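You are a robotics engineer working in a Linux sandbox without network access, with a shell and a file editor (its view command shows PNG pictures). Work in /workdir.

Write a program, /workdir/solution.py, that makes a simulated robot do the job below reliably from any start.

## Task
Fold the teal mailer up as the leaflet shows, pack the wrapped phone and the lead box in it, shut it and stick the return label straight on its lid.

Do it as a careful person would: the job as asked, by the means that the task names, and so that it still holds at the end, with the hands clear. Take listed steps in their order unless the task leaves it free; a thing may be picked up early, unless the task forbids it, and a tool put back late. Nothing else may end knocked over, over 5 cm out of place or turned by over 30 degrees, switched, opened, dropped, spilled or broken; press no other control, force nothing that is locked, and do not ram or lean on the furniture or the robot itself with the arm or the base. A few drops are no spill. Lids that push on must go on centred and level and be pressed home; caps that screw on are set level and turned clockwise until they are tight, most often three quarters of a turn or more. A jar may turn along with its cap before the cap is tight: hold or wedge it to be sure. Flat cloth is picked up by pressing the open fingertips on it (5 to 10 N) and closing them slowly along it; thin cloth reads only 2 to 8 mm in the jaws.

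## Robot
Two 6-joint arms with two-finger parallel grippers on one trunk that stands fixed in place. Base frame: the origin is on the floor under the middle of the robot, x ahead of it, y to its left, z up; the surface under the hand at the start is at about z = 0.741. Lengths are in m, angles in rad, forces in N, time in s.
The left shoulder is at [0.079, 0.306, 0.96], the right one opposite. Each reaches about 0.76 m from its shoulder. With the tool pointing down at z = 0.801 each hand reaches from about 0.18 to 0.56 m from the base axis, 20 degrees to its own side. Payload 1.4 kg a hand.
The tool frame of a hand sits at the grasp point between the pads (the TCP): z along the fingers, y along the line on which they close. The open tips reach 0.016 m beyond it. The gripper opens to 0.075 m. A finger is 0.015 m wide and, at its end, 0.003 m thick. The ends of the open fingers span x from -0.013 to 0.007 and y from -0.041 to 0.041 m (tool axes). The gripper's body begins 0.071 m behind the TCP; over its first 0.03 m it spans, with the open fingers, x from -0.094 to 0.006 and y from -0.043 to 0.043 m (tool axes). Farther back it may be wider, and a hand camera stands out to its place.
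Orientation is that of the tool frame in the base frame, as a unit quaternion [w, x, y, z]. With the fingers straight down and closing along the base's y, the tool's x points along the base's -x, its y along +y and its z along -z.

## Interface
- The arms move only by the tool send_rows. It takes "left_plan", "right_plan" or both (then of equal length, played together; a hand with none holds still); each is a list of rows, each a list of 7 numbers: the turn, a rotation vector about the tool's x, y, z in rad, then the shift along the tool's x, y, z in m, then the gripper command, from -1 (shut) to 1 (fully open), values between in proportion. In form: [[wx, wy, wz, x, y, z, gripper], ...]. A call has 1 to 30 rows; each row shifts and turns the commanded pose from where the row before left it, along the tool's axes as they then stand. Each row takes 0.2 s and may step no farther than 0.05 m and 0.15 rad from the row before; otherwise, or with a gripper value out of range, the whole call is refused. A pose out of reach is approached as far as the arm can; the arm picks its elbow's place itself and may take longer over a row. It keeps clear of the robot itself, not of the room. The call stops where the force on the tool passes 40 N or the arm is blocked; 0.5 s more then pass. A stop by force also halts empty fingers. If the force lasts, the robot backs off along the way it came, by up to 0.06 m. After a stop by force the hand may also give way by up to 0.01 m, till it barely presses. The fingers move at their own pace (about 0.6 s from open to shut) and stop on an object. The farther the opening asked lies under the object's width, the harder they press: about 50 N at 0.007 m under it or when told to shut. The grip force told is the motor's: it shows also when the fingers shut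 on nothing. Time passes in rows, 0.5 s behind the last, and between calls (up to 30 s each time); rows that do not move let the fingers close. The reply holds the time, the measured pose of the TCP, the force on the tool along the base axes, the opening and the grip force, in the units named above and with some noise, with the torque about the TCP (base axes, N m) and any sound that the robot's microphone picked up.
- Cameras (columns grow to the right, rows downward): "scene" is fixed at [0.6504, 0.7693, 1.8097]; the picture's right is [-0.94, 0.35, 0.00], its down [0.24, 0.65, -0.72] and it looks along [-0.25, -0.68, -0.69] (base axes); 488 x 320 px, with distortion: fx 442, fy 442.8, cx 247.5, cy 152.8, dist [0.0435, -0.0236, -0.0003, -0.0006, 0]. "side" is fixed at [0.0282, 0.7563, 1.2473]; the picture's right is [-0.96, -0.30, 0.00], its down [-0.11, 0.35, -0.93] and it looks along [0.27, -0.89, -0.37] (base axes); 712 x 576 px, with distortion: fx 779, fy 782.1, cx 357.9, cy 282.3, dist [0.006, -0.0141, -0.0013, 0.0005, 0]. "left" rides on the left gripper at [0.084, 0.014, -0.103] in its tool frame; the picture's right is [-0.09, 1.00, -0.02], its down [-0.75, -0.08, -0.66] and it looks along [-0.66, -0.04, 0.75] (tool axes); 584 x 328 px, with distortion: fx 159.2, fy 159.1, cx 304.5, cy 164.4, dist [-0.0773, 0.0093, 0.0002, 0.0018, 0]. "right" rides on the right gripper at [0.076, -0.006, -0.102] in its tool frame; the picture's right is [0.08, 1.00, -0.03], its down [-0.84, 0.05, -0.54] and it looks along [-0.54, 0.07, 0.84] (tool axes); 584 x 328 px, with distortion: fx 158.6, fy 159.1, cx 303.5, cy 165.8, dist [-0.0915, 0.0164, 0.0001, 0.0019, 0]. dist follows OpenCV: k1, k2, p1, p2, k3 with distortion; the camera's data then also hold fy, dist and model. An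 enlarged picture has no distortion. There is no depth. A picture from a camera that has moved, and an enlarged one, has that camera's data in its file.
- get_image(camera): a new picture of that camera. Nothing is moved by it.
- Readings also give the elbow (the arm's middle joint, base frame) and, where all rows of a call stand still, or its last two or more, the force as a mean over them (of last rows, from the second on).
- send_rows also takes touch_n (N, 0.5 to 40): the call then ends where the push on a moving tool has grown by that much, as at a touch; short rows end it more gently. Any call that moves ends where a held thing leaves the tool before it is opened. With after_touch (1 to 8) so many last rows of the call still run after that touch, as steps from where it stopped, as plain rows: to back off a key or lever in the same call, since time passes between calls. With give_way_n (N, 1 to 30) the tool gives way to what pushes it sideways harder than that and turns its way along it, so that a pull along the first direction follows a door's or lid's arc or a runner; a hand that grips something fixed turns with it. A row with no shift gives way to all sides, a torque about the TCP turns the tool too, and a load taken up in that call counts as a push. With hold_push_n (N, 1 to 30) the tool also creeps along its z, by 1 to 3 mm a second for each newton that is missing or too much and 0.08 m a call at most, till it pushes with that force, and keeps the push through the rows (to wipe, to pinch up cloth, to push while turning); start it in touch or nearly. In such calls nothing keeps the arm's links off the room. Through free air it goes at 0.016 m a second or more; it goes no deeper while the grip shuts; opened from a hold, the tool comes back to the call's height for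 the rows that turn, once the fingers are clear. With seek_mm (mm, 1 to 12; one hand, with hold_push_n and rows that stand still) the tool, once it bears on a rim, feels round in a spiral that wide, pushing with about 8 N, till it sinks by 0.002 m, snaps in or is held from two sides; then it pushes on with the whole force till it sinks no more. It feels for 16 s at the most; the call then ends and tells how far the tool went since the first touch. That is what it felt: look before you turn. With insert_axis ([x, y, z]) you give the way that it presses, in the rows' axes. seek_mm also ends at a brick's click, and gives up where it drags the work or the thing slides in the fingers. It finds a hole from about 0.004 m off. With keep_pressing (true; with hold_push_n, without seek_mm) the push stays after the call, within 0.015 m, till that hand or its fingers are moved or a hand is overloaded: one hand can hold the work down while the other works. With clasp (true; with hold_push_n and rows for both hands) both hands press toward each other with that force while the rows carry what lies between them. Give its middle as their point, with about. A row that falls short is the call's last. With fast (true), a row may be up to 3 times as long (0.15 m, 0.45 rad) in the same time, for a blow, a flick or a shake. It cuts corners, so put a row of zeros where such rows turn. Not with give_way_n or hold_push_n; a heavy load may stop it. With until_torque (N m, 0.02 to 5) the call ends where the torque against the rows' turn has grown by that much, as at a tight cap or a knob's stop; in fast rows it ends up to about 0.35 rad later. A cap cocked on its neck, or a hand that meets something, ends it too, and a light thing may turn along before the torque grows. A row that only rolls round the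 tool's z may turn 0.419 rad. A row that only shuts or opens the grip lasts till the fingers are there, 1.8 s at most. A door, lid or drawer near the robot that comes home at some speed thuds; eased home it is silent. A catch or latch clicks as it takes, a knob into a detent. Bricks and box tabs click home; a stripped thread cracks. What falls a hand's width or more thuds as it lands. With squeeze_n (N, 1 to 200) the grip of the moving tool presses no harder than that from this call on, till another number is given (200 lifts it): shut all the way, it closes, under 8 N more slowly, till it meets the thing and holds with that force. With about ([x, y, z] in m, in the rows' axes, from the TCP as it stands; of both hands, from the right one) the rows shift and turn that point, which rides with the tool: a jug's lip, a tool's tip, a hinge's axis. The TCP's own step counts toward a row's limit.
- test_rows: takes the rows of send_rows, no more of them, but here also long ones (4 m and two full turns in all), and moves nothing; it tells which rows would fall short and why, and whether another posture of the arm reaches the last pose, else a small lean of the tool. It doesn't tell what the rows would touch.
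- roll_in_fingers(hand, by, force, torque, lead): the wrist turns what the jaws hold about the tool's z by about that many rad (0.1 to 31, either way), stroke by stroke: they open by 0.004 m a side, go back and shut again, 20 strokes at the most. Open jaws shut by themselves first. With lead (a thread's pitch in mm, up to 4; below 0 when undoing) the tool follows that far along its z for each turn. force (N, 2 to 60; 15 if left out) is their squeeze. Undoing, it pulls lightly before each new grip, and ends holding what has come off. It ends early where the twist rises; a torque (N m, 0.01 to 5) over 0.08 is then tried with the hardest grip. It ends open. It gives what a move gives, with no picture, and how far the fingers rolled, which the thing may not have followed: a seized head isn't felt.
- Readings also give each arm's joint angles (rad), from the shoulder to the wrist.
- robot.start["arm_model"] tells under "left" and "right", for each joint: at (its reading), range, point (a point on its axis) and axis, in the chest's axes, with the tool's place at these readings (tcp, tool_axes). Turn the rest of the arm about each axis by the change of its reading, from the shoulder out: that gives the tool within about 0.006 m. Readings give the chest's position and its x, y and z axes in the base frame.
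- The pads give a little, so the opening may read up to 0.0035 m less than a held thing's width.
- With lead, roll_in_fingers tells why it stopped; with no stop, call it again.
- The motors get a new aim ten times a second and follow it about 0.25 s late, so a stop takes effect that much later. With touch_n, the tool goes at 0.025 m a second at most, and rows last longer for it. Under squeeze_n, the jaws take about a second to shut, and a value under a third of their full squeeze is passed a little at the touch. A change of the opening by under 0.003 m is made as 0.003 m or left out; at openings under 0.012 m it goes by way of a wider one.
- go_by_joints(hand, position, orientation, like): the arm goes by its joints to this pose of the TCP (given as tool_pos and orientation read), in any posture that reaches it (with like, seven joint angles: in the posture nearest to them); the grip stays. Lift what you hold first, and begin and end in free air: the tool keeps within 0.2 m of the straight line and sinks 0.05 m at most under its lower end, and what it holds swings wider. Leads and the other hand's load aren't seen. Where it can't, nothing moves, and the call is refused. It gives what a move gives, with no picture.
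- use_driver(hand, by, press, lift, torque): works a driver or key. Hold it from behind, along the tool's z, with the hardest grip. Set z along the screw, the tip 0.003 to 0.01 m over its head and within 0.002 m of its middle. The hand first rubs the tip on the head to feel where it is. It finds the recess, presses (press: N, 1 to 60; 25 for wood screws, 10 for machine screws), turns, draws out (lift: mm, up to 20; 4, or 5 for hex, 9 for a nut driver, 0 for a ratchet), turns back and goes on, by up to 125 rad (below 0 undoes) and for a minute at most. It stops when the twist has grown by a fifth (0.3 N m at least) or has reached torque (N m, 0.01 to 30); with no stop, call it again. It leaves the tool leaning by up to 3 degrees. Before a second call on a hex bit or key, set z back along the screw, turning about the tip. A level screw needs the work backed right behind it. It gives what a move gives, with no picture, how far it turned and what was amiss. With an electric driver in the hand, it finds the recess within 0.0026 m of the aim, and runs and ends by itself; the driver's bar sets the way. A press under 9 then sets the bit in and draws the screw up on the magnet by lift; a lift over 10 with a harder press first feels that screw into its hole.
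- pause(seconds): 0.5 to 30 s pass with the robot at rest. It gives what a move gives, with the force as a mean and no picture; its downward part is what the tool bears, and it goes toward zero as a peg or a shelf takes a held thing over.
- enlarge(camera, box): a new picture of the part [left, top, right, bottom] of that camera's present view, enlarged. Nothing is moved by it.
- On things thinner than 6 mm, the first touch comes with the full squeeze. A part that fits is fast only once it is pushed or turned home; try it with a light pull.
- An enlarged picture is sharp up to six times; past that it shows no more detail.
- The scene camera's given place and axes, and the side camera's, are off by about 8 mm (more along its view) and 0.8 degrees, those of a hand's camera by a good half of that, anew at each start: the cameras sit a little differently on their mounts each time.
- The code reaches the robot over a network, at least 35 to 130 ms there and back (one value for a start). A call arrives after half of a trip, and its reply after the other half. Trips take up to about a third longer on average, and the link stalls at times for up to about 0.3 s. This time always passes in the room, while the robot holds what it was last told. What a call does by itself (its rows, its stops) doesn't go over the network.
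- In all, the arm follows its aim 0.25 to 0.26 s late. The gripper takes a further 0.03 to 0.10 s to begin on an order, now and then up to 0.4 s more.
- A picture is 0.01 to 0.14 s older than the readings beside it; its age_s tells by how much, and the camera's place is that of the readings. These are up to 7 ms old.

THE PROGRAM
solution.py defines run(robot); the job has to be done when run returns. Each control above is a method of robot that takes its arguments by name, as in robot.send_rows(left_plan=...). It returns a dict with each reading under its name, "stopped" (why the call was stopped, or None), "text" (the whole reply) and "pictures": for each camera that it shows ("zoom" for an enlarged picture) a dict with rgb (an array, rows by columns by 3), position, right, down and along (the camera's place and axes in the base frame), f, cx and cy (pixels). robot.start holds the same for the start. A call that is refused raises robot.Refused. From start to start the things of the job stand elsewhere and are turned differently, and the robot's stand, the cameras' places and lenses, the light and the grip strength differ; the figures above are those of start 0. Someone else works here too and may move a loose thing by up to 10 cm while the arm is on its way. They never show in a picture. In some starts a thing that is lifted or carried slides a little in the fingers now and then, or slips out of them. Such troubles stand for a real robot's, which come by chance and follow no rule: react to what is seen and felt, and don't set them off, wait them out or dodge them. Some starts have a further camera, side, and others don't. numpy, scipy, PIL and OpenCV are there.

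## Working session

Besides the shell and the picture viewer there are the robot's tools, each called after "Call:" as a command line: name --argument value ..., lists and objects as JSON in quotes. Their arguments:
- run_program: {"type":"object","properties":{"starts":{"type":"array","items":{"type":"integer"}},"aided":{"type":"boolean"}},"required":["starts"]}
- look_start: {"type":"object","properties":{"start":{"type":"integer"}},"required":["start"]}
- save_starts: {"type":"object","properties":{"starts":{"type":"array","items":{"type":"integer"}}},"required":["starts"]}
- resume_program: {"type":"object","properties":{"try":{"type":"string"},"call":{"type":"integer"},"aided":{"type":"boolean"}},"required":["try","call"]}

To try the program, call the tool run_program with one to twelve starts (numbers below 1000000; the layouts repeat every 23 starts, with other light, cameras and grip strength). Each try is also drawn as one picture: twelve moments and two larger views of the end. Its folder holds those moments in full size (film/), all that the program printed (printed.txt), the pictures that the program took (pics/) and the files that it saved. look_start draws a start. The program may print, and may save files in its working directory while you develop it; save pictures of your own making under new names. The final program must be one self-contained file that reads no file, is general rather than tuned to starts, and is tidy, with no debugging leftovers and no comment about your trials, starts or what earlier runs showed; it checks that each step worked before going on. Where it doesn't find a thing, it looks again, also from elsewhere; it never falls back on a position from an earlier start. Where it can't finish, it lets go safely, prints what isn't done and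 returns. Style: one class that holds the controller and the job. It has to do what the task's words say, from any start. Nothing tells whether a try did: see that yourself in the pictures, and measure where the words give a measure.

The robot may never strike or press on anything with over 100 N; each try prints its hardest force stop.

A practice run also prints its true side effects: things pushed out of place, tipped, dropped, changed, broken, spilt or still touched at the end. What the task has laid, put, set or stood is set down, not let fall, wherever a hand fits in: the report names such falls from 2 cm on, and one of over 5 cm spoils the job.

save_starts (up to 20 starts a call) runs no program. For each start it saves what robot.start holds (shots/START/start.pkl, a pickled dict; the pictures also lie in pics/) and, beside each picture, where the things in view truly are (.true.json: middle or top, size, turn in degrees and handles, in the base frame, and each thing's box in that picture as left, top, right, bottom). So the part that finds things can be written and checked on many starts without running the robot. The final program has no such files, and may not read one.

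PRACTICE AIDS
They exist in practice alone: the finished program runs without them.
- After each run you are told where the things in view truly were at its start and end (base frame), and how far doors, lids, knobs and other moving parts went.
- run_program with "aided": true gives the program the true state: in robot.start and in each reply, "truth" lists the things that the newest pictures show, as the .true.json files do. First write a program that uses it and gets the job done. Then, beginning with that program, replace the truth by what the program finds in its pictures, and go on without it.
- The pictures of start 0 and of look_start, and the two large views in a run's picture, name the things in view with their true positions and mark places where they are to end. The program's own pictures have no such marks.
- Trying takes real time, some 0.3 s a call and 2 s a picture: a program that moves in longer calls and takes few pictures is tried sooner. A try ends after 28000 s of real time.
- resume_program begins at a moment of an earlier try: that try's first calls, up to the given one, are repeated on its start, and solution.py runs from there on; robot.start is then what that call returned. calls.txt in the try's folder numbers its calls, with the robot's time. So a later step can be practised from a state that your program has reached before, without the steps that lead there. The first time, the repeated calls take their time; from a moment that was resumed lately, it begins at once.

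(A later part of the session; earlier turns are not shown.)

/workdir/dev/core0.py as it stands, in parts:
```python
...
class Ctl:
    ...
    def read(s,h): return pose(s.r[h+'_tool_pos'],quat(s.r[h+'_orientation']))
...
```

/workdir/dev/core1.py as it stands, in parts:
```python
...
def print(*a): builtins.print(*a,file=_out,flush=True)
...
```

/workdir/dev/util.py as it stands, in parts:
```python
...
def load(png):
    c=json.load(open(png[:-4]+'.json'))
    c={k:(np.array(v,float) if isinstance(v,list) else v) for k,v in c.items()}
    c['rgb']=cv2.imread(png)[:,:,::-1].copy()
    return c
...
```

```bash
cd /workdir; dev/T <<'E'
import re
for d in sorted(glob.glob('/workdir/runs/096*')):
    L=open(d+'/out.txt').read().split('\n');out=[]
    for i,l in enumerate(L):
        m=re.match(r'\[(\d+) .*set ([\d.]+) r \(([\d.]+),([-\d.]+),([\d.]+)\).*fw=(\d+) bw=(\d+)',l)
        if m:
            n=next(int(re.match(r'\[(\d+)',x)[1]) for x in L[i:] if '] look' in x);k=pickle.load(open(d+'/look%04d.pkl'%n,'rb'));f=k['after'][1];t=k['truth']
            out.append('h%s(%s,%s)>%.1f/%.1f,%.1f/%.1f'%(m[5],m[6],m[7],f['front wall'],t['front wall']['now'],f['back wall'],t['back wall']['now']))
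        if 'bent l' in l: out.append('BENT')
        if 'click' in l: out.append('c')
        if 'drawn' in l: out.append('drawn')
    print(d[23:],*out)
E
dev/S 096_start15 ears zzz . 150 | sed -n '/^\[525/,/^\[575/p' | grep -v watch | head -12;  grep -h "pressed 1\b\|pressed 11" runs/096*/out.txt | sed 's/.*pressed//' | cut -c1-130 | sort | head -20
```

```text
11 drawn h10.7(86,81)>86.2/87.3,81.5/82.2 h11.6(86,82)>88.5/89.7,85.0/85.7 BENT h9.0(86,83)>88.5/89.8,86.1/87.1 BENT c c
15 drawn h11.0(87,83)>85.7/86.8,83.5/83.4 h11.8(87,80)>86.8/88.2,81.8/82.0 h12.9(87,79)>90.6/91.9,83.4/83.1 h15.7(87,80)>88.4/90.1,84.0/84.3 BENT h10.5(87,83)>85.7/87.2,82.6/83.0 h13.4(87,79)>90.6/91.9,85.9/86.0 h11.0(87,82)>86.1/87.4,82.6/82.9 h13.3(87,82)>90.7/91.9,87.4/87.5 h11.6(87,83)>86.8/88.4,84.5/85.0 BENT h8.4(87,80)>87.8/89.4,83.5/83.5 h11.2(87,81)>85.1/86.7,80.6/80.5 h14.4(87,78)>85.8/87.3,88.5/87.5 BENT
16 drawn h10.0(86,82)>88.9/89.9,86.6/87.3 BENT c c
17 drawn h9.4(85,81)>86.4/87.5,83.3/83.8 h11.0(85,84)>86.9/88.1,86.3/86.8 BENT c c
18 drawn h8.8(85,80)>86.4/87.6,83.6/83.8 h11.4(85,83)>88.4/89.9,87.5/87.7 BENT c c
2 drawn h9.1(87,81)>86.8/88.0,81.5/82.0 h10.5(87,84)>90.4/91.8,88.7/89.0 h9.1(87,84)>88.8/90.2,86.4/86.9 BENT c c
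22 drawn h9.6(86,83)>87.3/89.1,86.9/86.8 BENT c c
6 drawn h9.3(85,81)>87.4/88.8,85.0/85.5 BENT c c
7
8 drawn h10.2(84,82)>88.4/89.5,89.2/89.1 BENT c c
[525] look 235 0.58 [451.  75.] -95.5 fw=87(88) bw=85(85) lwt=31(41) liw=72(64)
[531]  (0,-1,0) yaw 0 fw=92 low=73 lwt=22 liw=94
[531] bent l (51.6,-6.9,57.6) miss (6,1,-2) F (2,1,3) gap 56.0 
[553] look 510 0.64 [458.  71.] -96.6 fw=86 bw=83 lwt=31(14)
[555] look 256 0.63 [460.  71.] -97.0 fw=85(87) bw=83(84)
[557] look 217 0.53 [460.  71.] -97.0 fw=85(87) bw=84(84) lwt=31(14)
[562] set 10.0 r (90.5,7.5,8.4) miss (1,-2,-2) F (3,-2,2) gap 13.4 fw=87 bw=80 lwt=14 liw=72 rfe=86 rbe=82
[565] look 240 0.59 [461.  72.] -96.8 fw=88(89) bw=84(84) lwt=31(14) rfe=81(89)
[572] set 10.8 r (89.2,10.1,11.2) miss (0,1,0) F (-0,-0,-2) gap 12.6 fw=87 bw=81 lwt=14 liw=72 rfe=86 rbe=82
[575] look 234 0.57 [465.  74.] -97.7 fw=85(87) bw=81(80) lwt=31(14) rfe=81(89)
 1 l (64.1,-34.1,18.6) miss (-4,-18,-1) rot 4 F (4,-9,10) gap 0.0 fw=148 bw=80 lfe=-24 lbe=-7 rfe=-24 rbe=-11
 1 l (64.6,-31.8,18.9) miss (-3,-16,-1) rot 4 F (4,-8,10) gap 0.0 fw=150 bw=81 lfe=-28 lbe=-7 rfe=-28 rbe=-8
 1 l (65.0,-40.0,16.5) miss (-3,-24,-3) rot 6 F (4,-9,12) gap 0.0 fw=147 bw=79 lfe=-20 lbe=-6 rfe=-20 rbe=-8
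 1 l (65.8,-39.5,15.2) miss (-2,-23,-4) rot 6 F (2,-9,11) gap 0.0 fw=145 bw=81 lfe=-14 lbe=-3 rfe=-14 rbe=-7
 1 l (65.9,-32.4,17.8) miss (-2,-16,-2) rot 4 F (2,-7,10) gap 0.0 fw=149 bw=80 lfe=-26 lbe=-5 rfe=-26 rbe=-7
 1 l (66.1,-36.4,17.5) miss (-2,-20,-2) rot 5 F (3,-8,8) gap 0.0 fw=147 bw=81 lfe=-21 lbe=-7 rfe=-21 rbe=-10
 1 l (66.5,-35.7,16.8) miss (-2,-19,-3) rot 5 F (3,-8,10) gap 0.0 fw=146 bw=81 lfe=-18 lbe=-5 rfe=-18 rbe=-8
 1 l (66.7,-47.4,6.2) miss (-1,-31,-13) rot 7 F (2,-8,4) gap 0.0 fw=93 bw=80 lbe=-6 rbe=-8
 1 l (66.9,-34.0,17.4) miss (-1,-18,-2) rot 5 F (3,-8,9) gap 0.0 fw=149 bw=80 lfe=-26 lbe=-7 rfe=-26 rbe=-9
 1 l (67.5,-32.2,18.0) miss (-1,-16,-1) rot 4 F (5,-8,11) gap 0.0 fw=150 bw=81 lfe=-28 lbe=-4 rfe=-28 rbe=-8
 11 l (64.9,14.4,27.1) miss (-3,9,8) rot 2 F (1,7,15) gap 0.0 bw=148 lbe=-21 lW=19
 11 l (65.4,16.3,24.2) miss (-3,11,5) rot 2 F (1,8,14) gap 0.0 bw=149 lbe=-23 lW=20
 11 l (67.0,16.7,24.1) miss (-1,11,5) rot 3 F (1,9,14) gap 0.0 bw=148 lbe=-19 lW=20
 11 l (67.4,16.2,25.0) miss (-1,11,6) rot 3 F (-0,9,14) gap 0.0 bw=147 lbe=-17 lW=20
 11 l (67.7,16.1,24.5) miss (-0,11,5) rot 2 F (1,9,15) gap 0.0 bw=148 lbe=-21 lW=20
 11 l (67.7,19.5,23.2) miss (-0,14,4) rot 3 F (0,9,14) gap 0.0 bw=147 lbe=-18 lW=20
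 11 l (67.8,15.7,25.1) miss (-0,10,6) rot 3 F (-1,7,14) gap 0.0 bw=147 lbe=-17 lW=20
 11 l (68.9,16.2,28.3) miss (1,11,9) rot 4 F (-1,7,15) gap 0.0 bw=147 lbe=-17 lW=19
 11 l (71.1,17.7,25.3) miss (3,12,6) rot 3 F (0,9,15) gap 0.0 bw=147 lbe=-18 lW=19
```

```bash
cd /workdir/src; wc -l *.py; cat a_head.py
```

```text
   302 a_head.py
   303 b_ctl.py
    18 build.py
   305 c_see.py
   173 d_things.py
   108 dev.py
   513 e_fold.py
   138 f_label.py
    80 g_job.py
  1838 lib.py
   108 off.py
     7 rep.py
    11 tfind.py
    14 tlook.py
    13 tmp0.py
    24 x_exp.py
  3955 total
"""Fold the teal mailer, pack it, shut it and stick the return label on its lid.

Lengths are in mm and angles in degrees, except joint angles and rotation vectors (rad).
The mailer's frame lies in the middle of its base: u to the right, v toward the lid, w up.
A hand's pose is that of the point between its fingertips.
"""
import re
from collections import namedtuple
from itertools import product
from types import SimpleNamespace

import cv2
import numpy as np
from numpy.linalg import inv, norm
from scipy.optimize import least_squares
from scipy.spatial.transform import Rotation

# ---------------------------------------------------------------- geometry


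def sin(degrees):
    return np.sin(np.radians(degrees))


def cos(degrees):
    return np.cos(np.radians(degrees))


def rot(vector):
    return cv2.Rodrigues(np.array(vector, float))[0]


def log(matrix):
    return Rotation.from_matrix(matrix).as_rotvec()


def rx(degrees):
    return rot([np.radians(degrees), 0, 0])


def ry(degrees):
    return rot([0, np.radians(degrees), 0])


def rz(degrees):
    return rot([0, 0, np.radians(degrees)])


def pose(place=(0, 0, 0), axes=np.eye(3)):
    frame = np.eye(4)
    frame[:3, :3], frame[:3, 3] = axes, place
    return frame


def twist(six):
    return pose(six[:3], rot(six[3:6]))


def untwist(frame):
    return np.r_[frame[:3, 3], log(frame[:3, :3])]


def apply(frame, points):
    return np.asarray(points, float) @ frame[:3, :3].T + frame[:3, 3]


def squared(axes):
    """The rotation nearest to three rounded axes."""
    left, _, right = np.linalg.svd(np.array(axes, float).T)
    return left @ right


def heading(frame):
    return np.degrees(np.arctan2(frame[1, 0], frame[0, 0]))


def wrap(degrees, period=360):
    return (degrees + period / 2) % period - period / 2


def distance(first, second):
    """How far two poses on the table lie apart; a degree counts as 3 mm."""
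    return max(norm((first - second)[:2, 3]), 3 * abs(heading(inv(first) @ second)))


def blend(first, second, share):
    turn = log(first[:3, :3].T @ second[:3, :3])
    return pose(first[:3, 3] + share * (second - first)[:3, 3], first[:3, :3] @ rot(share * turn))


def raised(frame, height):
    return pose((0, 0, height)) @ frame


def lattice(low, high, spacing):
    return np.array(list(product(*[np.linspace(a, b, 1 + int(np.ceil((b - a) / spacing))) for a, b in zip(low, high)])))


def clearance(points, top, size):
    """How far points stay from a cuboid that is given by the pose of its top; below 0 inside it."""
    beyond = abs(apply(inv(top), points) + (0, 0, size[2] / 2)) - np.divide(size, 2)
    return (norm(np.maximum(beyond, 0), axis=1) + np.minimum(beyond.max(1), 0)).min()


def footprint(top, size):
    return apply(top, lattice((-size[0] / 2, -size[1] / 2, -size[2]), (size[0] / 2, size[1] / 2, -size[2]), 15))


# ---------------------------------------------------------------- the robot

HANDS = ("left", "right")
SIDE = {"left": -1, "right": 1}
OTHER = {"left": "right", "right": "left"}
JOINTS = [0, 1, 3, 4, 5, 6]
TIP = pose((0, 0, 16))
WRIST = (-44, 0, -182)
OPEN = 75
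STAND = pose((0, 0, 850)), (286, 720, 850)  # the top and the size of what the arms stand on
STRETCHED = 0.55  # the elbow's angle where the arm is all but straight
DOWN = np.array([[0., -1, 0], [-1, 0, 0], [0, 0, -1]])  # in u, v, w: the camera toward the robot
STIFFNESS = np.array([80, 80, 80, 10, 10, 10]) * 1e3  # N mm / rad
DEAD_BAND = np.array([7, 19, 13, 12, 14, 13]) * 1e-3  # rad by which friction holds a joint back
LAG = np.array([0, 0, 0, 0.45, 0.45, 0.45])  # rows by which the wrist trails the other joints
LINK_MASS = np.array([1.47, 0.98, 0.47, 0.4, 0.6])
# Usual size of an arm's errors: joint zeros, sag per N m, gear scale, backlash, camera mount.
ERROR_SIZE = np.array([[0.03] * 6, [0.003] * 3 + [0.02] * 3, [0.008] * 6, [0.002] * 6,
                       [4] * 3 + [0.008] * 3])

# Where a hand looks at the blank from to learn these errors: u, v, w, lean out, lean back, roll.
POSTURES = [(130, 60, 150, 20, 0, 0), (190, 20, 75, 10, 0, 30), (60, 40, 110, -5, 5, 0), (0, 70, 130, 10, 30, -15),
            (70, 110, 150, 35, 25, 10), (60, 50, 100, 55, 10, 0), (150, 70, 80, 50, -15, 20),
            (60, 70, 140, 35, -20, 70), (120, 60, 90, 10, 0, 95), (40, 40, 150, 10, 30, 80),
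            (110, 20, 90, 25, 45, 60), (170, 60, 170, 25, 10, 40)]

FINGER = [(0, -6, 2.3), (-14, -18, 4.5), (-28, -30, 6.7), (-47, -47, 14), (-61, -70, 20), (-70, -98, 24)]  # z, x, thickness
FINGER = np.array([(x, y, z) for z in np.arange(0, -71, -3.5)
                   for edge, thick in [[np.interp(-z, -np.array(FINGER)[:, 0], np.array(FINGER)[:, k]) for k in (1, 2)]]
                   for x in np.linspace(edge, 6, 2 - int(edge / 10)) for y in (0, thick)])
HAND_BODY = np.vstack([lattice((-98, -41, -108), (6, 41, -86), 25), lattice((-70, -26, -210), (-18, 26, -130), 26),
                       lattice((70, -25, -150), (103, 25, -112), 40)])

Aim = namedtuple("Aim", "pose gap push", defaults=(None, (0, 0, 0)))
View = namedtuple("View", "pose f centre rgb teal vote")

# ---------------------------------------------------------------- the mailer

CARD = 0.75  # half the card's thickness
Panel = namedtuple("Panel", "parent hinge outward outline")


def cut_blank():
    """The panels of the flat blank, parents first."""
    def across(half):
        return half + [(-u, v) for u, v in half[::-1]]

    def along(half):
        return half + [(u, -v) for u, v in half[::-1]]

    ear = [(88.5, 58.5), (135.8, 58.5), (140, 62.6), (140, 96.5), (114.8, 110.5), (88.5, 112.2)]
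    wing = [(82.5, 116.6), (91, 117.7), (99.3, 121.5), (107.5, 128.1), (115.7, 136.9), (124, 148.6),
            (132.3, 162.6), (132.3, 201.3), (82.5, 219.3)]
    front = [(88.5, -56), (88.5, -113.6), (10.5, -113.6), (9, -108.5), (5.2, -104.5), (1, -103.2)]
    tuck = [(78.3, 224), (78.3, 255), (76.8, 263.3), (72.6, 270.1), (65.7, 274.7), (57.5, 276.3)]
    panels = {
        "base": Panel(None, (0, 0), (0, 0), across([(90.8, -56), (90.8, 56)])),
        "front wall": Panel("base", (0, -56), (0, -1), across(front)),
        "back wall": Panel("base", (0, 56), (0, 1), across([(88.5, 56), (88.5, 114)])),
        "lid": Panel("back wall", (0, 114), (0, 1), across([(82.5, 114), (82.5, 224)])),
        "tuck flap": Panel("lid", (0, 224), (0, 1), across(tuck))}
    for side, sign in SIDE.items():
        for name, parent, outline in (
                ("front ear", "front wall", [(u, -v) for u, v in ear]),
                ("back ear", "back wall", ear),
                ("lid wing", "lid", wing),
                ("outer wall", "base", along([(90.8, 56.7), (148.7, 56.7)])),
                ("wall top", side + " outer wall", along([(148.7, 53.8), (153.6, 53.8)])),
                ("inner wall", side + " wall top", along([(153.6, 53.5), (209.4, 50.5)]))):
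            outline = [(sign * u, v) for u, v in outline]
            panels[f"{side} {name}"] = Panel(parent, outline[0], (sign, 0), outline)
    return panels


PANELS = cut_blank()
NAMES = list(PANELS)


def panel_frames(folds):
    """For each panel, the motion that takes it from the flat blank to where the folds put it."""
    frames = {None: np.eye(4)}
    for name, panel in PANELS.items():
        turn = rot(np.radians(folds.get(name, 0)) * np.array([panel.outward[1], -panel.outward[0], 0]))
        hinge = np.array([*panel.hinge, 0])
        frames[name] = frames[panel.parent] @ pose(hinge - turn @ hinge, turn)
    return np.array([frames[name] for name in NAMES])


def hangs_on(name, other):
    return name is not None and (name == other or hangs_on(PANELS[name].parent, other))


def draw_blank():
    chart = np.full((1200, 1200), 255, np.uint8)
    for index, panel in enumerate(PANELS.values()):
        cv2.fillPoly(chart, [np.int32(np.round(np.array(panel.outline) * 2 + 600))], index)
    return chart


CHART = draw_blank()
CARRIES = np.array([[hangs_on(name, other) for name in NAMES] for other in NAMES])


def panel_at(points):
    """The index of the panel at points of the flat blank, 255 beside it."""
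    cell = np.clip(points[..., :2] * 2 + 600.5, 0, 1199).astype(int)
    return CHART[cell[..., 1], cell[..., 0]]


def sample_edges(spacing=5):
    """Points on the panels' outlines: place, tangent, outward normal, panel, hinge (0 if cut)."""
    rows = []
    for index, panel in enumerate(PANELS.values()):
        corners = np.c_[panel.outline, np.zeros(len(panel.outline))]
        sense = np.sign(cv2.contourArea(np.float32(panel.outline), True))
        for start, end in zip(corners, np.roll(corners, -1, 0)):
            count = int(norm(end - start) / spacing)
            for k in range(count):
                place = start + (end - start) * (k + 0.5) / count
                tangent = (end - start) / norm(end - start)
                outward = sense * np.cross(tangent, [0, 0, 1])
                beyond = int(panel_at(place + outward))
                rows.append((place, tangent, outward, index, 0 if beyond == 255 else max(index, beyond)))
    return SimpleNamespace(**dict(zip(("place", "tangent", "outward", "panel", "hinge"),
                                      map(np.array, zip(*rows)))))


EDGES = sample_edges()


# ---------------------------------------------------------------- the loose things


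def closing(image, size):
    return cv2.morphologyEx(image, cv2.MORPH_CLOSE, cv2.getStructuringElement(cv2.MORPH_ELLIPSE, (size, size)))


def pink(rgb):
    redness = (rgb[..., 0] - rgb[..., 1]) / (rgb[..., 0] + rgb[..., 1] + 60)
    redness -= np.median(np.r_[0, redness[(rgb.min(2) > 60) & (abs(redness) < 0.1)]])
    return closing(np.uint8(redness > 0.6 * np.median(np.r_[0.15, redness[redness > 0.1]])), 25)


def printed(rgb):
    """Where there is print with something pale all round it."""
    paper = closing(rgb, 13) + 10
    level = paper[..., :2].min(2)
    even = cv2.erode(level, np.ones((7, 7))) > 0.8 * cv2.dilate(level, np.ones((7, 7)))
    pale = (level > 70) & (level > 0.72 * paper[..., :2].max(2))
    return closing(np.uint8(even & pale & (rgb[..., 0] + 10 < 0.92 * paper[..., 0])), 7)


def white(rgb):
    """Where it is paler than anything nearby, print aside, and something dark is not far."""
    level = closing(rgb.min(2), 21)
    palest, darkest = cv2.dilate(level, np.ones((41, 41))), cv2.erode(level, np.ones((81, 81)))
    return cv2.morphologyEx(np.uint8((level > 0.8 * palest) & (level > 1.7 * darkest + 10)), cv2.MORPH_OPEN,
                            cv2.getStructuringElement(cv2.MORPH_ELLIPSE, (17, 17)))


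# A thing is known by a mark on its top: a test for the mark's pixels, and the mark's length and width.
Thing = namedtuple("Thing", "name size mark mark_size squeeze")
PHONE = Thing("wrapped phone", (138, 58, 17), pink, (141, 64), 20)
LEAD_BOX = Thing("lead box", (85, 45, 20), printed, (58, 17), 8)
LABEL = Thing("return label", (90, 60, 75), white, (88, 58), 15)
LABEL_SEAT = pose((20, 0, 57))  # on the shut mailer
# Where a hand looks for things from: x, y to its own side, height over their tops, lean out, lean back, roll.
LOOKOUTS = [(320, 170, 150, -25, 0, 90), (410, 250, 180, -25, 10, 105), (290, 350, 190, -5, 10, 105),
            (400, 290, 190, -10, 20, 45), (460, 300, 150, -25, 0, 75), (340, 270, 155, 10, 12, 0),
            (310, 140, 180, 20, -5, -90), (450, 130, 190, 10, 10, -90)]


class Unfinished(Exception):
    """A step of the job could not be done."""


class Disturbed(Exception):
    """The mailer was moved while a hand was on its way to it."""


class Packer:
    """The controller of both arms, their sight, and the job."""

    def __init__(self, robot):
        self.robot = robot
        self.reply = robot.start
        self.clicks = 0
        self.arms = {}
        for hand in HANDS:
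            self.set_up_arm(hand)
        self.box = pose((360, -40, 741), rz(-90))
        self.folds = dict.fromkeys(NAMES, 0.0)
        self.places = {}
```

```bash
cd /workdir/src; cat b_ctl.py
```

```text
    # ------------------------------------------------------------ kinematics

    def set_up_arm(self, hand):
        model = self.reply["arm_model"][hand]
        chest = np.array(self.reply["chest position"])
        axes = np.array(model["axis"])[JOINTS]
        camera = self.robot.get_image(camera=hand)["pictures"][hand]
        self.arms[hand] = SimpleNamespace(
            zero=np.array(model["at"])[JOINTS], limits=np.array(model["range"])[JOINTS].T,
            points=1e3 * (np.array(model["point"])[JOINTS] + chest), axes=axes / norm(axes, axis=1)[:, None],
            tool=pose(1e3 * (model["tcp"] + chest), squared(model["tool_axes"])) @ TIP,
            mount=inv(self.read_pose(hand)) @ self.camera_pose(camera),
            lens=(camera["f"], np.array([camera["cx"], camera["cy"]]), np.array(camera["rgb"].shape[1::-1])),
            errors=np.zeros((5, 6)), base=np.eye(4), gap=OPEN)
        self.resync(hand)

    def read_pose(self, hand):
        w, x, y, z = self.reply[hand + "_orientation"]
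        axes = Rotation.from_quat([x, y, z, w]).as_matrix()
        return pose(1e3 * np.array(self.reply[hand + "_tool_pos"]), axes) @ TIP

    def read_joints(self, hand):
        return np.array(self.reply[hand + "_joint angles"])[JOINTS]

    def resync(self, hand):
        """Take the arm's measured state as the commanded one, as the robot does after a stop."""
        arm = self.arms[hand]
        arm.command, arm.joints, arm.sent = self.read_pose(hand), self.read_joints(hand), self.read_joints(hand)
        arm.sense, arm.push, arm.astray = np.zeros(6), np.zeros(3), False
        arm.goal = self.tip(hand)

    def chain(self, hand, joints):
        """The pose of an ideal arm's hand, and a point and the direction of each joint's axis."""
        arm = self.arms[hand]
        turn, shift, points, axes = np.eye(3), np.zeros(3), np.zeros((6, 3)), np.zeros((6, 3))
        for i in range(6):
            points[i], axes[i] = turn @ arm.points[i] + shift, turn @ arm.axes[i]
            turn = turn @ rot(arm.axes[i] * (joints[i] - arm.zero[i]))
            shift = points[i] - turn @ arm.points[i]
        return pose(shift, turn) @ arm.tool, points, axes

    def jacobian(self, hand, joints):
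        frame, points, axes = self.chain(hand, joints)
        return np.vstack([np.cross(axes, frame[:3, 3] - points).T, axes.T])

    def error_terms(self, hand, joints, sense):
        """What the joints' errors are proportional to: one, load, travel, way of the last move."""
        frame, points, axes = self.chain(hand, joints)
        centres = np.vstack([(points[1:-1] + points[2:]) / 2, apply(frame, (-40, 0, -106))])
        load = np.zeros(6)
        for i in range(1, 6):
            moment = LINK_MASS[i - 1:] @ (centres[i - 1:] - points[i])
            load[i] = 9.81e-3 * (axes[i, 1] * moment[0] - axes[i, 0] * moment[1])
        return np.array([np.ones(6), load, joints - self.arms[hand].zero, sense])

    def tip(self, hand, joints=None):
        """Where the hand truly is at these joint readings (the present ones if left out)."""
        arm = self.arms[hand]
        joints = self.read_joints(hand) if joints is None else joints
        offsets = (arm.errors[:4] * self.error_terms(hand, joints, arm.sense)).sum(0)
        return arm.base @ self.chain(hand, joints + offsets)[0]

    def rough_joints(self, hand, goal):
        mirror = np.array([1, SIDE[hand], 1])
        wrist = mirror * (apply(goal, WRIST) - self.arms[hand].points[0])
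        swing = np.arctan2(wrist[1], wrist[0])
        x, _, z = (mirror * goal[:3, :3].T) @ rot([0, 0, swing])
        pitch = np.arctan2(z[0], -z[2])
        level = -np.array([np.cos(pitch), 0, np.sin(pitch)])
        return [swing, 0.4, 2, np.pi - 2.4 - pitch, np.arccos(z[1]), np.arctan2(x @ np.cross(z, level), x @ level)]

    def solve(self, hand, goal, joints=None):
        """Joint readings that put the hand at a pose; at a joint's limit the orientation gives way."""
        arm = self.arms[hand]
        low, high = arm.limits[0] + 0.05, arm.limits[1] - 0.05
        low[2] = 0.7 * STRETCHED
        joints = np.clip(self.rough_joints(hand, goal) if joints is None else joints, low, high)
        weight = np.array([1, 1, 1, 30, 30, 30])
        for _ in range(30):
            now = self.tip(hand, joints)
            miss = weight * np.r_[(goal - now)[:3, 3], log(goal[:3, :3] @ now[:3, :3].T)]
            slope = weight[:, None] * self.jacobian(hand, joints)
            for _ in range(2):
                step = np.linalg.solve(slope.T @ slope + np.eye(6), slope.T @ miss)
                slope = slope * ~((joints <= low) & (step < 0) | (joints >= high) & (step > 0))
            joints = np.clip(joints + step / max(1, abs(step).max() / 0.4), low, high)
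            if abs(step).max() < 1e-3:
                break
        return joints

    @staticmethod
    def bulk(aim):
        """Points on a hand's fingers, body and camera."""
        finger = FINGER + (0, aim.gap / 2, 0)
        return apply(aim.pose, np.vstack([finger, finger * (1, -1, 1), HAND_BODY]))

    def shortfall(self, hand, goal, push=(0, 0, 0)):
        """By how many mm plus degrees a pose lies beyond easy reach, or too near the robot's stand."""
        joints = self.solve(hand, goal)
        miss = untwist(inv(goal) @ self.tip(hand, joints))
        frame, points, _ = self.chain(hand, joints + push @ self.jacobian(hand, joints)[:3] / STIFFNESS)
        cramped = max(0, 25 - clearance(apply(frame, HAND_BODY), *STAND), 78 - clearance(points[3:4], *STAND))
        return norm(miss[:3]) + np.degrees(norm(miss[3:]) + max(0, STRETCHED - joints[2])) + cramped

    # ------------------------------------------------------------ motion

    def call(self, control, **arguments):
        self.reply = getattr(self.robot, control)(**arguments)
        self.clicks += self.reply["text"].count("click")

    def move(self, hand, *aims, speed=100):
        return self.move_both({hand: aims}, speed)

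    def move_both(self, paths, speed=100):
        """Take hands through aims on straight lines, in step; False if the robot stopped on the way."""
        tracks = {hand: [] for hand in paths}
        for aims in zip(*paths.values()):
            legs = {hand: aim if isinstance(aim, Aim) else Aim(aim) for hand, aim in zip(paths, aims)}
            count = max(self.row_count(hand, aim, speed) for hand, aim in legs.items())
            for hand, aim in legs.items():
                tracks[hand] += self.track(hand, aim, count)
        return self.send({hand: self.commands(hand, track) for hand, track in tracks.items()})

    def row_count(self, hand, aim, speed):
        arm = self.arms[hand]
        change = untwist(inv(arm.goal) @ aim.pose)
        closing = 0 if aim.gap is None else abs(aim.gap - arm.gap)
        return int(np.ceil(max(0.5, norm(change[:3]) / (0.2 * speed), closing / min(20, 0.4 * speed),
                               norm(change[3:]) / min(0.13, 0.05 + speed / 2500), norm(aim.push - arm.push) / 4)))

    def track(self, hand, aim, count):
        """Joints, their step, the extra command against friction and load, and the gap, row by row."""
        arm = self.arms[hand]
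        start, first = arm.goal, arm.joints
        gap = arm.gap if aim.gap is None else aim.gap
        wide = norm(log(start[:3, :3].T @ aim.pose[:3, :3])) > 1.2
        last = self.solve(hand, aim.pose) if wide else None
        rows = []
        for share in np.arange(1, count + 1) / count:
            goal = blend(start, aim.pose, share)
            if wide and share < 1:
                goal[:3, :3] = self.tip(hand, first + share * (last - first))[:3, :3]
            step = self.solve(hand, goal, arm.joints) - arm.joints if not np.allclose(start, aim.pose) else np.zeros(6)
            arm.joints = arm.joints + step
            if norm((self.tip(hand, arm.joints) - goal)[:3, 3]) > 25:
                raise Unfinished(f"a place is out of the {hand} arm's reach")
            arm.sense = np.clip(arm.sense + np.clip(step / 0.0015, -1.2, 1.2), -1, 1)
            push = arm.push + share * (aim.push - arm.push)
            extra = arm.sense * DEAD_BAND + push @ self.jacobian(hand, arm.joints)[:3] / STIFFNESS
            rows.append((arm.joints, step, extra, arm.gap + share * (gap - arm.gap)))
        arm.goal, arm.gap, arm.push = aim.pose, gap, np.array(aim.push, float)
        return rows

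    def commands(self, hand, track):
        """Commanded joints and gaps; the wrist is led by its lag, and each call is eased out."""
        rows = []
        for k, (joints, step, extra, gap) in enumerate(track):
            if k == len(track) - 1 or len(rows) % 30 == 28:
                rows += [(joints + extra - (0.3 - LAG * 2 / 3) * step, gap), (joints + extra, gap)]
            else:
                rows.append((joints + extra + LAG * (step + track[k + 1][1]) / 2, gap))
        return rows

    def send(self, plans):
        """Play commanded joints and gaps as rows; go on where a row falls short or a grip is lost."""
        rows, marks = {hand: [] for hand in plans}, []
        for index, steps in enumerate(zip(*plans.values())):
            starts, ends = {hand: self.arms[hand].command @ inv(TIP) for hand in plans}, {}
            for hand, (joints, _) in zip(plans, steps):
                low, high = self.arms[hand].limits
                self.arms[hand].sent = np.clip(joints, low + 0.015, high - 0.015)
                self.arms[hand].command = self.chain(hand, self.arms[hand].sent)[0]
                ends[hand] = self.arms[hand].command @ inv(TIP)
            changes = [untwist(inv(starts[hand]) @ ends[hand]) for hand in plans]
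            parts = 1 + int(max(max(norm(c[:3]) / 49, norm(c[3:]) / 0.149) for c in changes))
            stops = [{hand: blend(starts[hand], ends[hand], k / parts) for hand in plans} for k in range(parts + 1)]
            for before, after in zip(stops, stops[1:]):
                marks.append((index, after))
                for hand, (_, gap) in zip(plans, steps):
                    change = untwist(inv(before[hand]) @ after[hand])
                    rows[hand].append(np.r_[change[3:], change[:3] / 1e3, 2 * gap / OPEN - 1].clip(-1, 1).tolist())
        for k in range(0, len(marks), 30):
            self.call("send_rows", **{hand + "_plan": rows[hand][k:k + 30] for hand in plans})
            slip = re.search(r"row (\d+).*left the tool", self.reply["text"])
            short = re.search(r"(left|right) hand out of reach.*?row (\d+)", self.reply["text"])
            if slip:
                index, rest = marks[k + int(slip[1]) - 1][0], {}
                for hand, arm in self.arms.items():
                    arm.command = self.read_pose(hand)
                    rest[hand] = plans.get(hand, [(arm.sent, arm.gap)] * (marks[-1][0] + 1))[index:]
                return self.send(rest)
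            if self.reply["stopped"]:
                for hand in HANDS:
                    self.resync(hand)
                return False
            if short:
                index, reached = marks[k + int(short[2]) - 1]
                for hand in plans:
                    self.arms[hand].command, self.arms[hand].astray = reached[hand] @ TIP, True
                return self.send({hand: plan[index + 1:] for hand, plan in plans.items()})
        return True

    def settle(self, hand, tolerance=1.2):
        """Work off what friction has left between a free hand and its goal."""
        arm = self.arms[hand]
        trim = np.zeros(6)
        for _ in range(4):
            miss = arm.joints - self.read_joints(hand)
            if norm(self.jacobian(hand, arm.joints)[:3] @ miss) < tolerance:
                break
            sense = np.where(abs(miss) > 0.002, np.sign(miss), arm.sense)
            trim = np.where(sense == arm.sense, trim + 0.8 * miss * (abs(miss) > 0.002), 0).clip(-0.02, 0.02)
            arm.sense = sense
            self.send({hand: [(arm.joints + sense * DEAD_BAND + trim, arm.gap)] * 2})

    def grip(self, hand, gap):
        arm = self.arms[hand]
        return self.move(hand, Aim(arm.goal, gap, arm.push))

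    def squeeze(self, hand, force, gap=0):
        """Close the fingers with a limited force; the opening that is left."""
        self.arms[hand].gap = gap
        self.call("send_rows", **{hand + "_plan": [[0] * 6 + [2 * gap / OPEN - 1]] * 2}, squeeze_n=force)
        return self.opening(hand)

    def release(self, hand, gap):
        self.squeeze(hand, 200, gap)

    def opening(self, hand):
        return 1e3 * self.reply[hand + "_finger_gap"]

    def wait(self, seconds):
        self.call("pause", seconds=seconds)

    def at(self, hand, u, v, w, out=0, back=0, roll=0, gap=0, finger=0, push=(0, 0, 0)):
        """An aim in the mailer's frame, mirrored for the left hand, so that u runs to the hand's own side.

        The wrist leans by `out` to that side and by `back` toward the front; `roll` turns the camera
        to that side. The place is that of the outer (finger 1) or inner (-1) pad's end, or of their middle.
        """
        sign = SIDE[hand]
        frame = self.box @ pose((sign * u, v, w), ry(sign * out) @ rx(back) @ rz(sign * roll) @ DOWN)
        return Aim(frame @ pose((0, sign * finger * gap / 2, 0)), gap,
                   self.box[:3, :3] @ np.multiply(push, (sign, 1, 1)))

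    def recommand(self, hand):
        """Make the robot's commanded pose for a free hand the one reckoned here, if the two have parted."""
        arm = self.arms[hand]
        if not arm.astray and norm((self.tip(hand) - arm.goal)[:3, 3]) < 12:
            return
        self.note('astray', hand, arm.astray, (self.tip(hand) - arm.goal)[:3, 3])
        tool = arm.command @ inv(TIP)
        try:
            self.call("go_by_joints", hand=hand, like=np.insert(arm.sent, 2, 0).tolist(),
                      position=(tool[:3, 3] / 1e3).tolist(),
                      orientation=np.roll(Rotation.from_matrix(tool[:3, :3]).as_quat(), 1).tolist())
        except self.robot.Refused as why:
            self.note('refused', why)
            arm.command = self.chain(hand, self.read_joints(hand) + arm.sense * DEAD_BAND)[0]
        arm.astray = False

    def flight(self, start, aim, height):
        """The aims that lead up to a height over the table, across, and down to an aim."""
        over = [raised(frame, max(0, self.box[2, 3] + height - frame[2, 3])) for frame in (start, aim.pose)]
        return [Aim(over[0]), Aim(over[1], aim.gap), aim]

    def fly(self, hand, aim, height):
        arm = self.arms[hand]
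        aims = self.flight(arm.goal, aim, height)
        if not np.allclose(aims[0].pose, arm.goal) or arm.push.any():
            self.move(hand, aims[0], speed=200)
        self.recommand(hand)
        self.move(hand, *aims, speed=200)
        if arm.astray:
            self.recommand(hand)

    def passable(self, hand, aims):
        """Whether the robot finds that a hand would get through some aims; nothing moves."""
        arm = self.arms[hand]
        state = dict(vars(arm))
        try:
            track = [row for aim in aims for row in self.track(hand, aim, self.row_count(hand, aim, 200))]
        except Unfinished:
            return False
        finally:
            vars(arm).update(state)
        stops = [arm.command] + [self.chain(hand, track[round(k)][0])[0] for k in np.linspace(0, len(track) - 1, 30)]
        changes = [untwist(TIP @ inv(before) @ after @ inv(TIP)) for before, after in zip(stops, stops[1:])]
        try:
            answer = self.robot.test_rows(**{hand + "_plan": [[*c[3:], *c[:3] / 1e3, 0] for c in changes]})["text"]
        except self.robot.Refused as why:
            self.note('refused', why)
            return False
        self.note(answer[:150])
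        return "every row is in reach" in answer

    def rest_pose(self, hand):
        sign = SIDE[hand]
        return pose((330, -30 - 290 * sign, self.box[2, 3] + 210), rz(-90) @ ry(20 * sign) @ rx(10) @ DOWN)

    def park(self, hand):
        self.fly(hand, Aim(self.rest_pose(hand)), 180)
```

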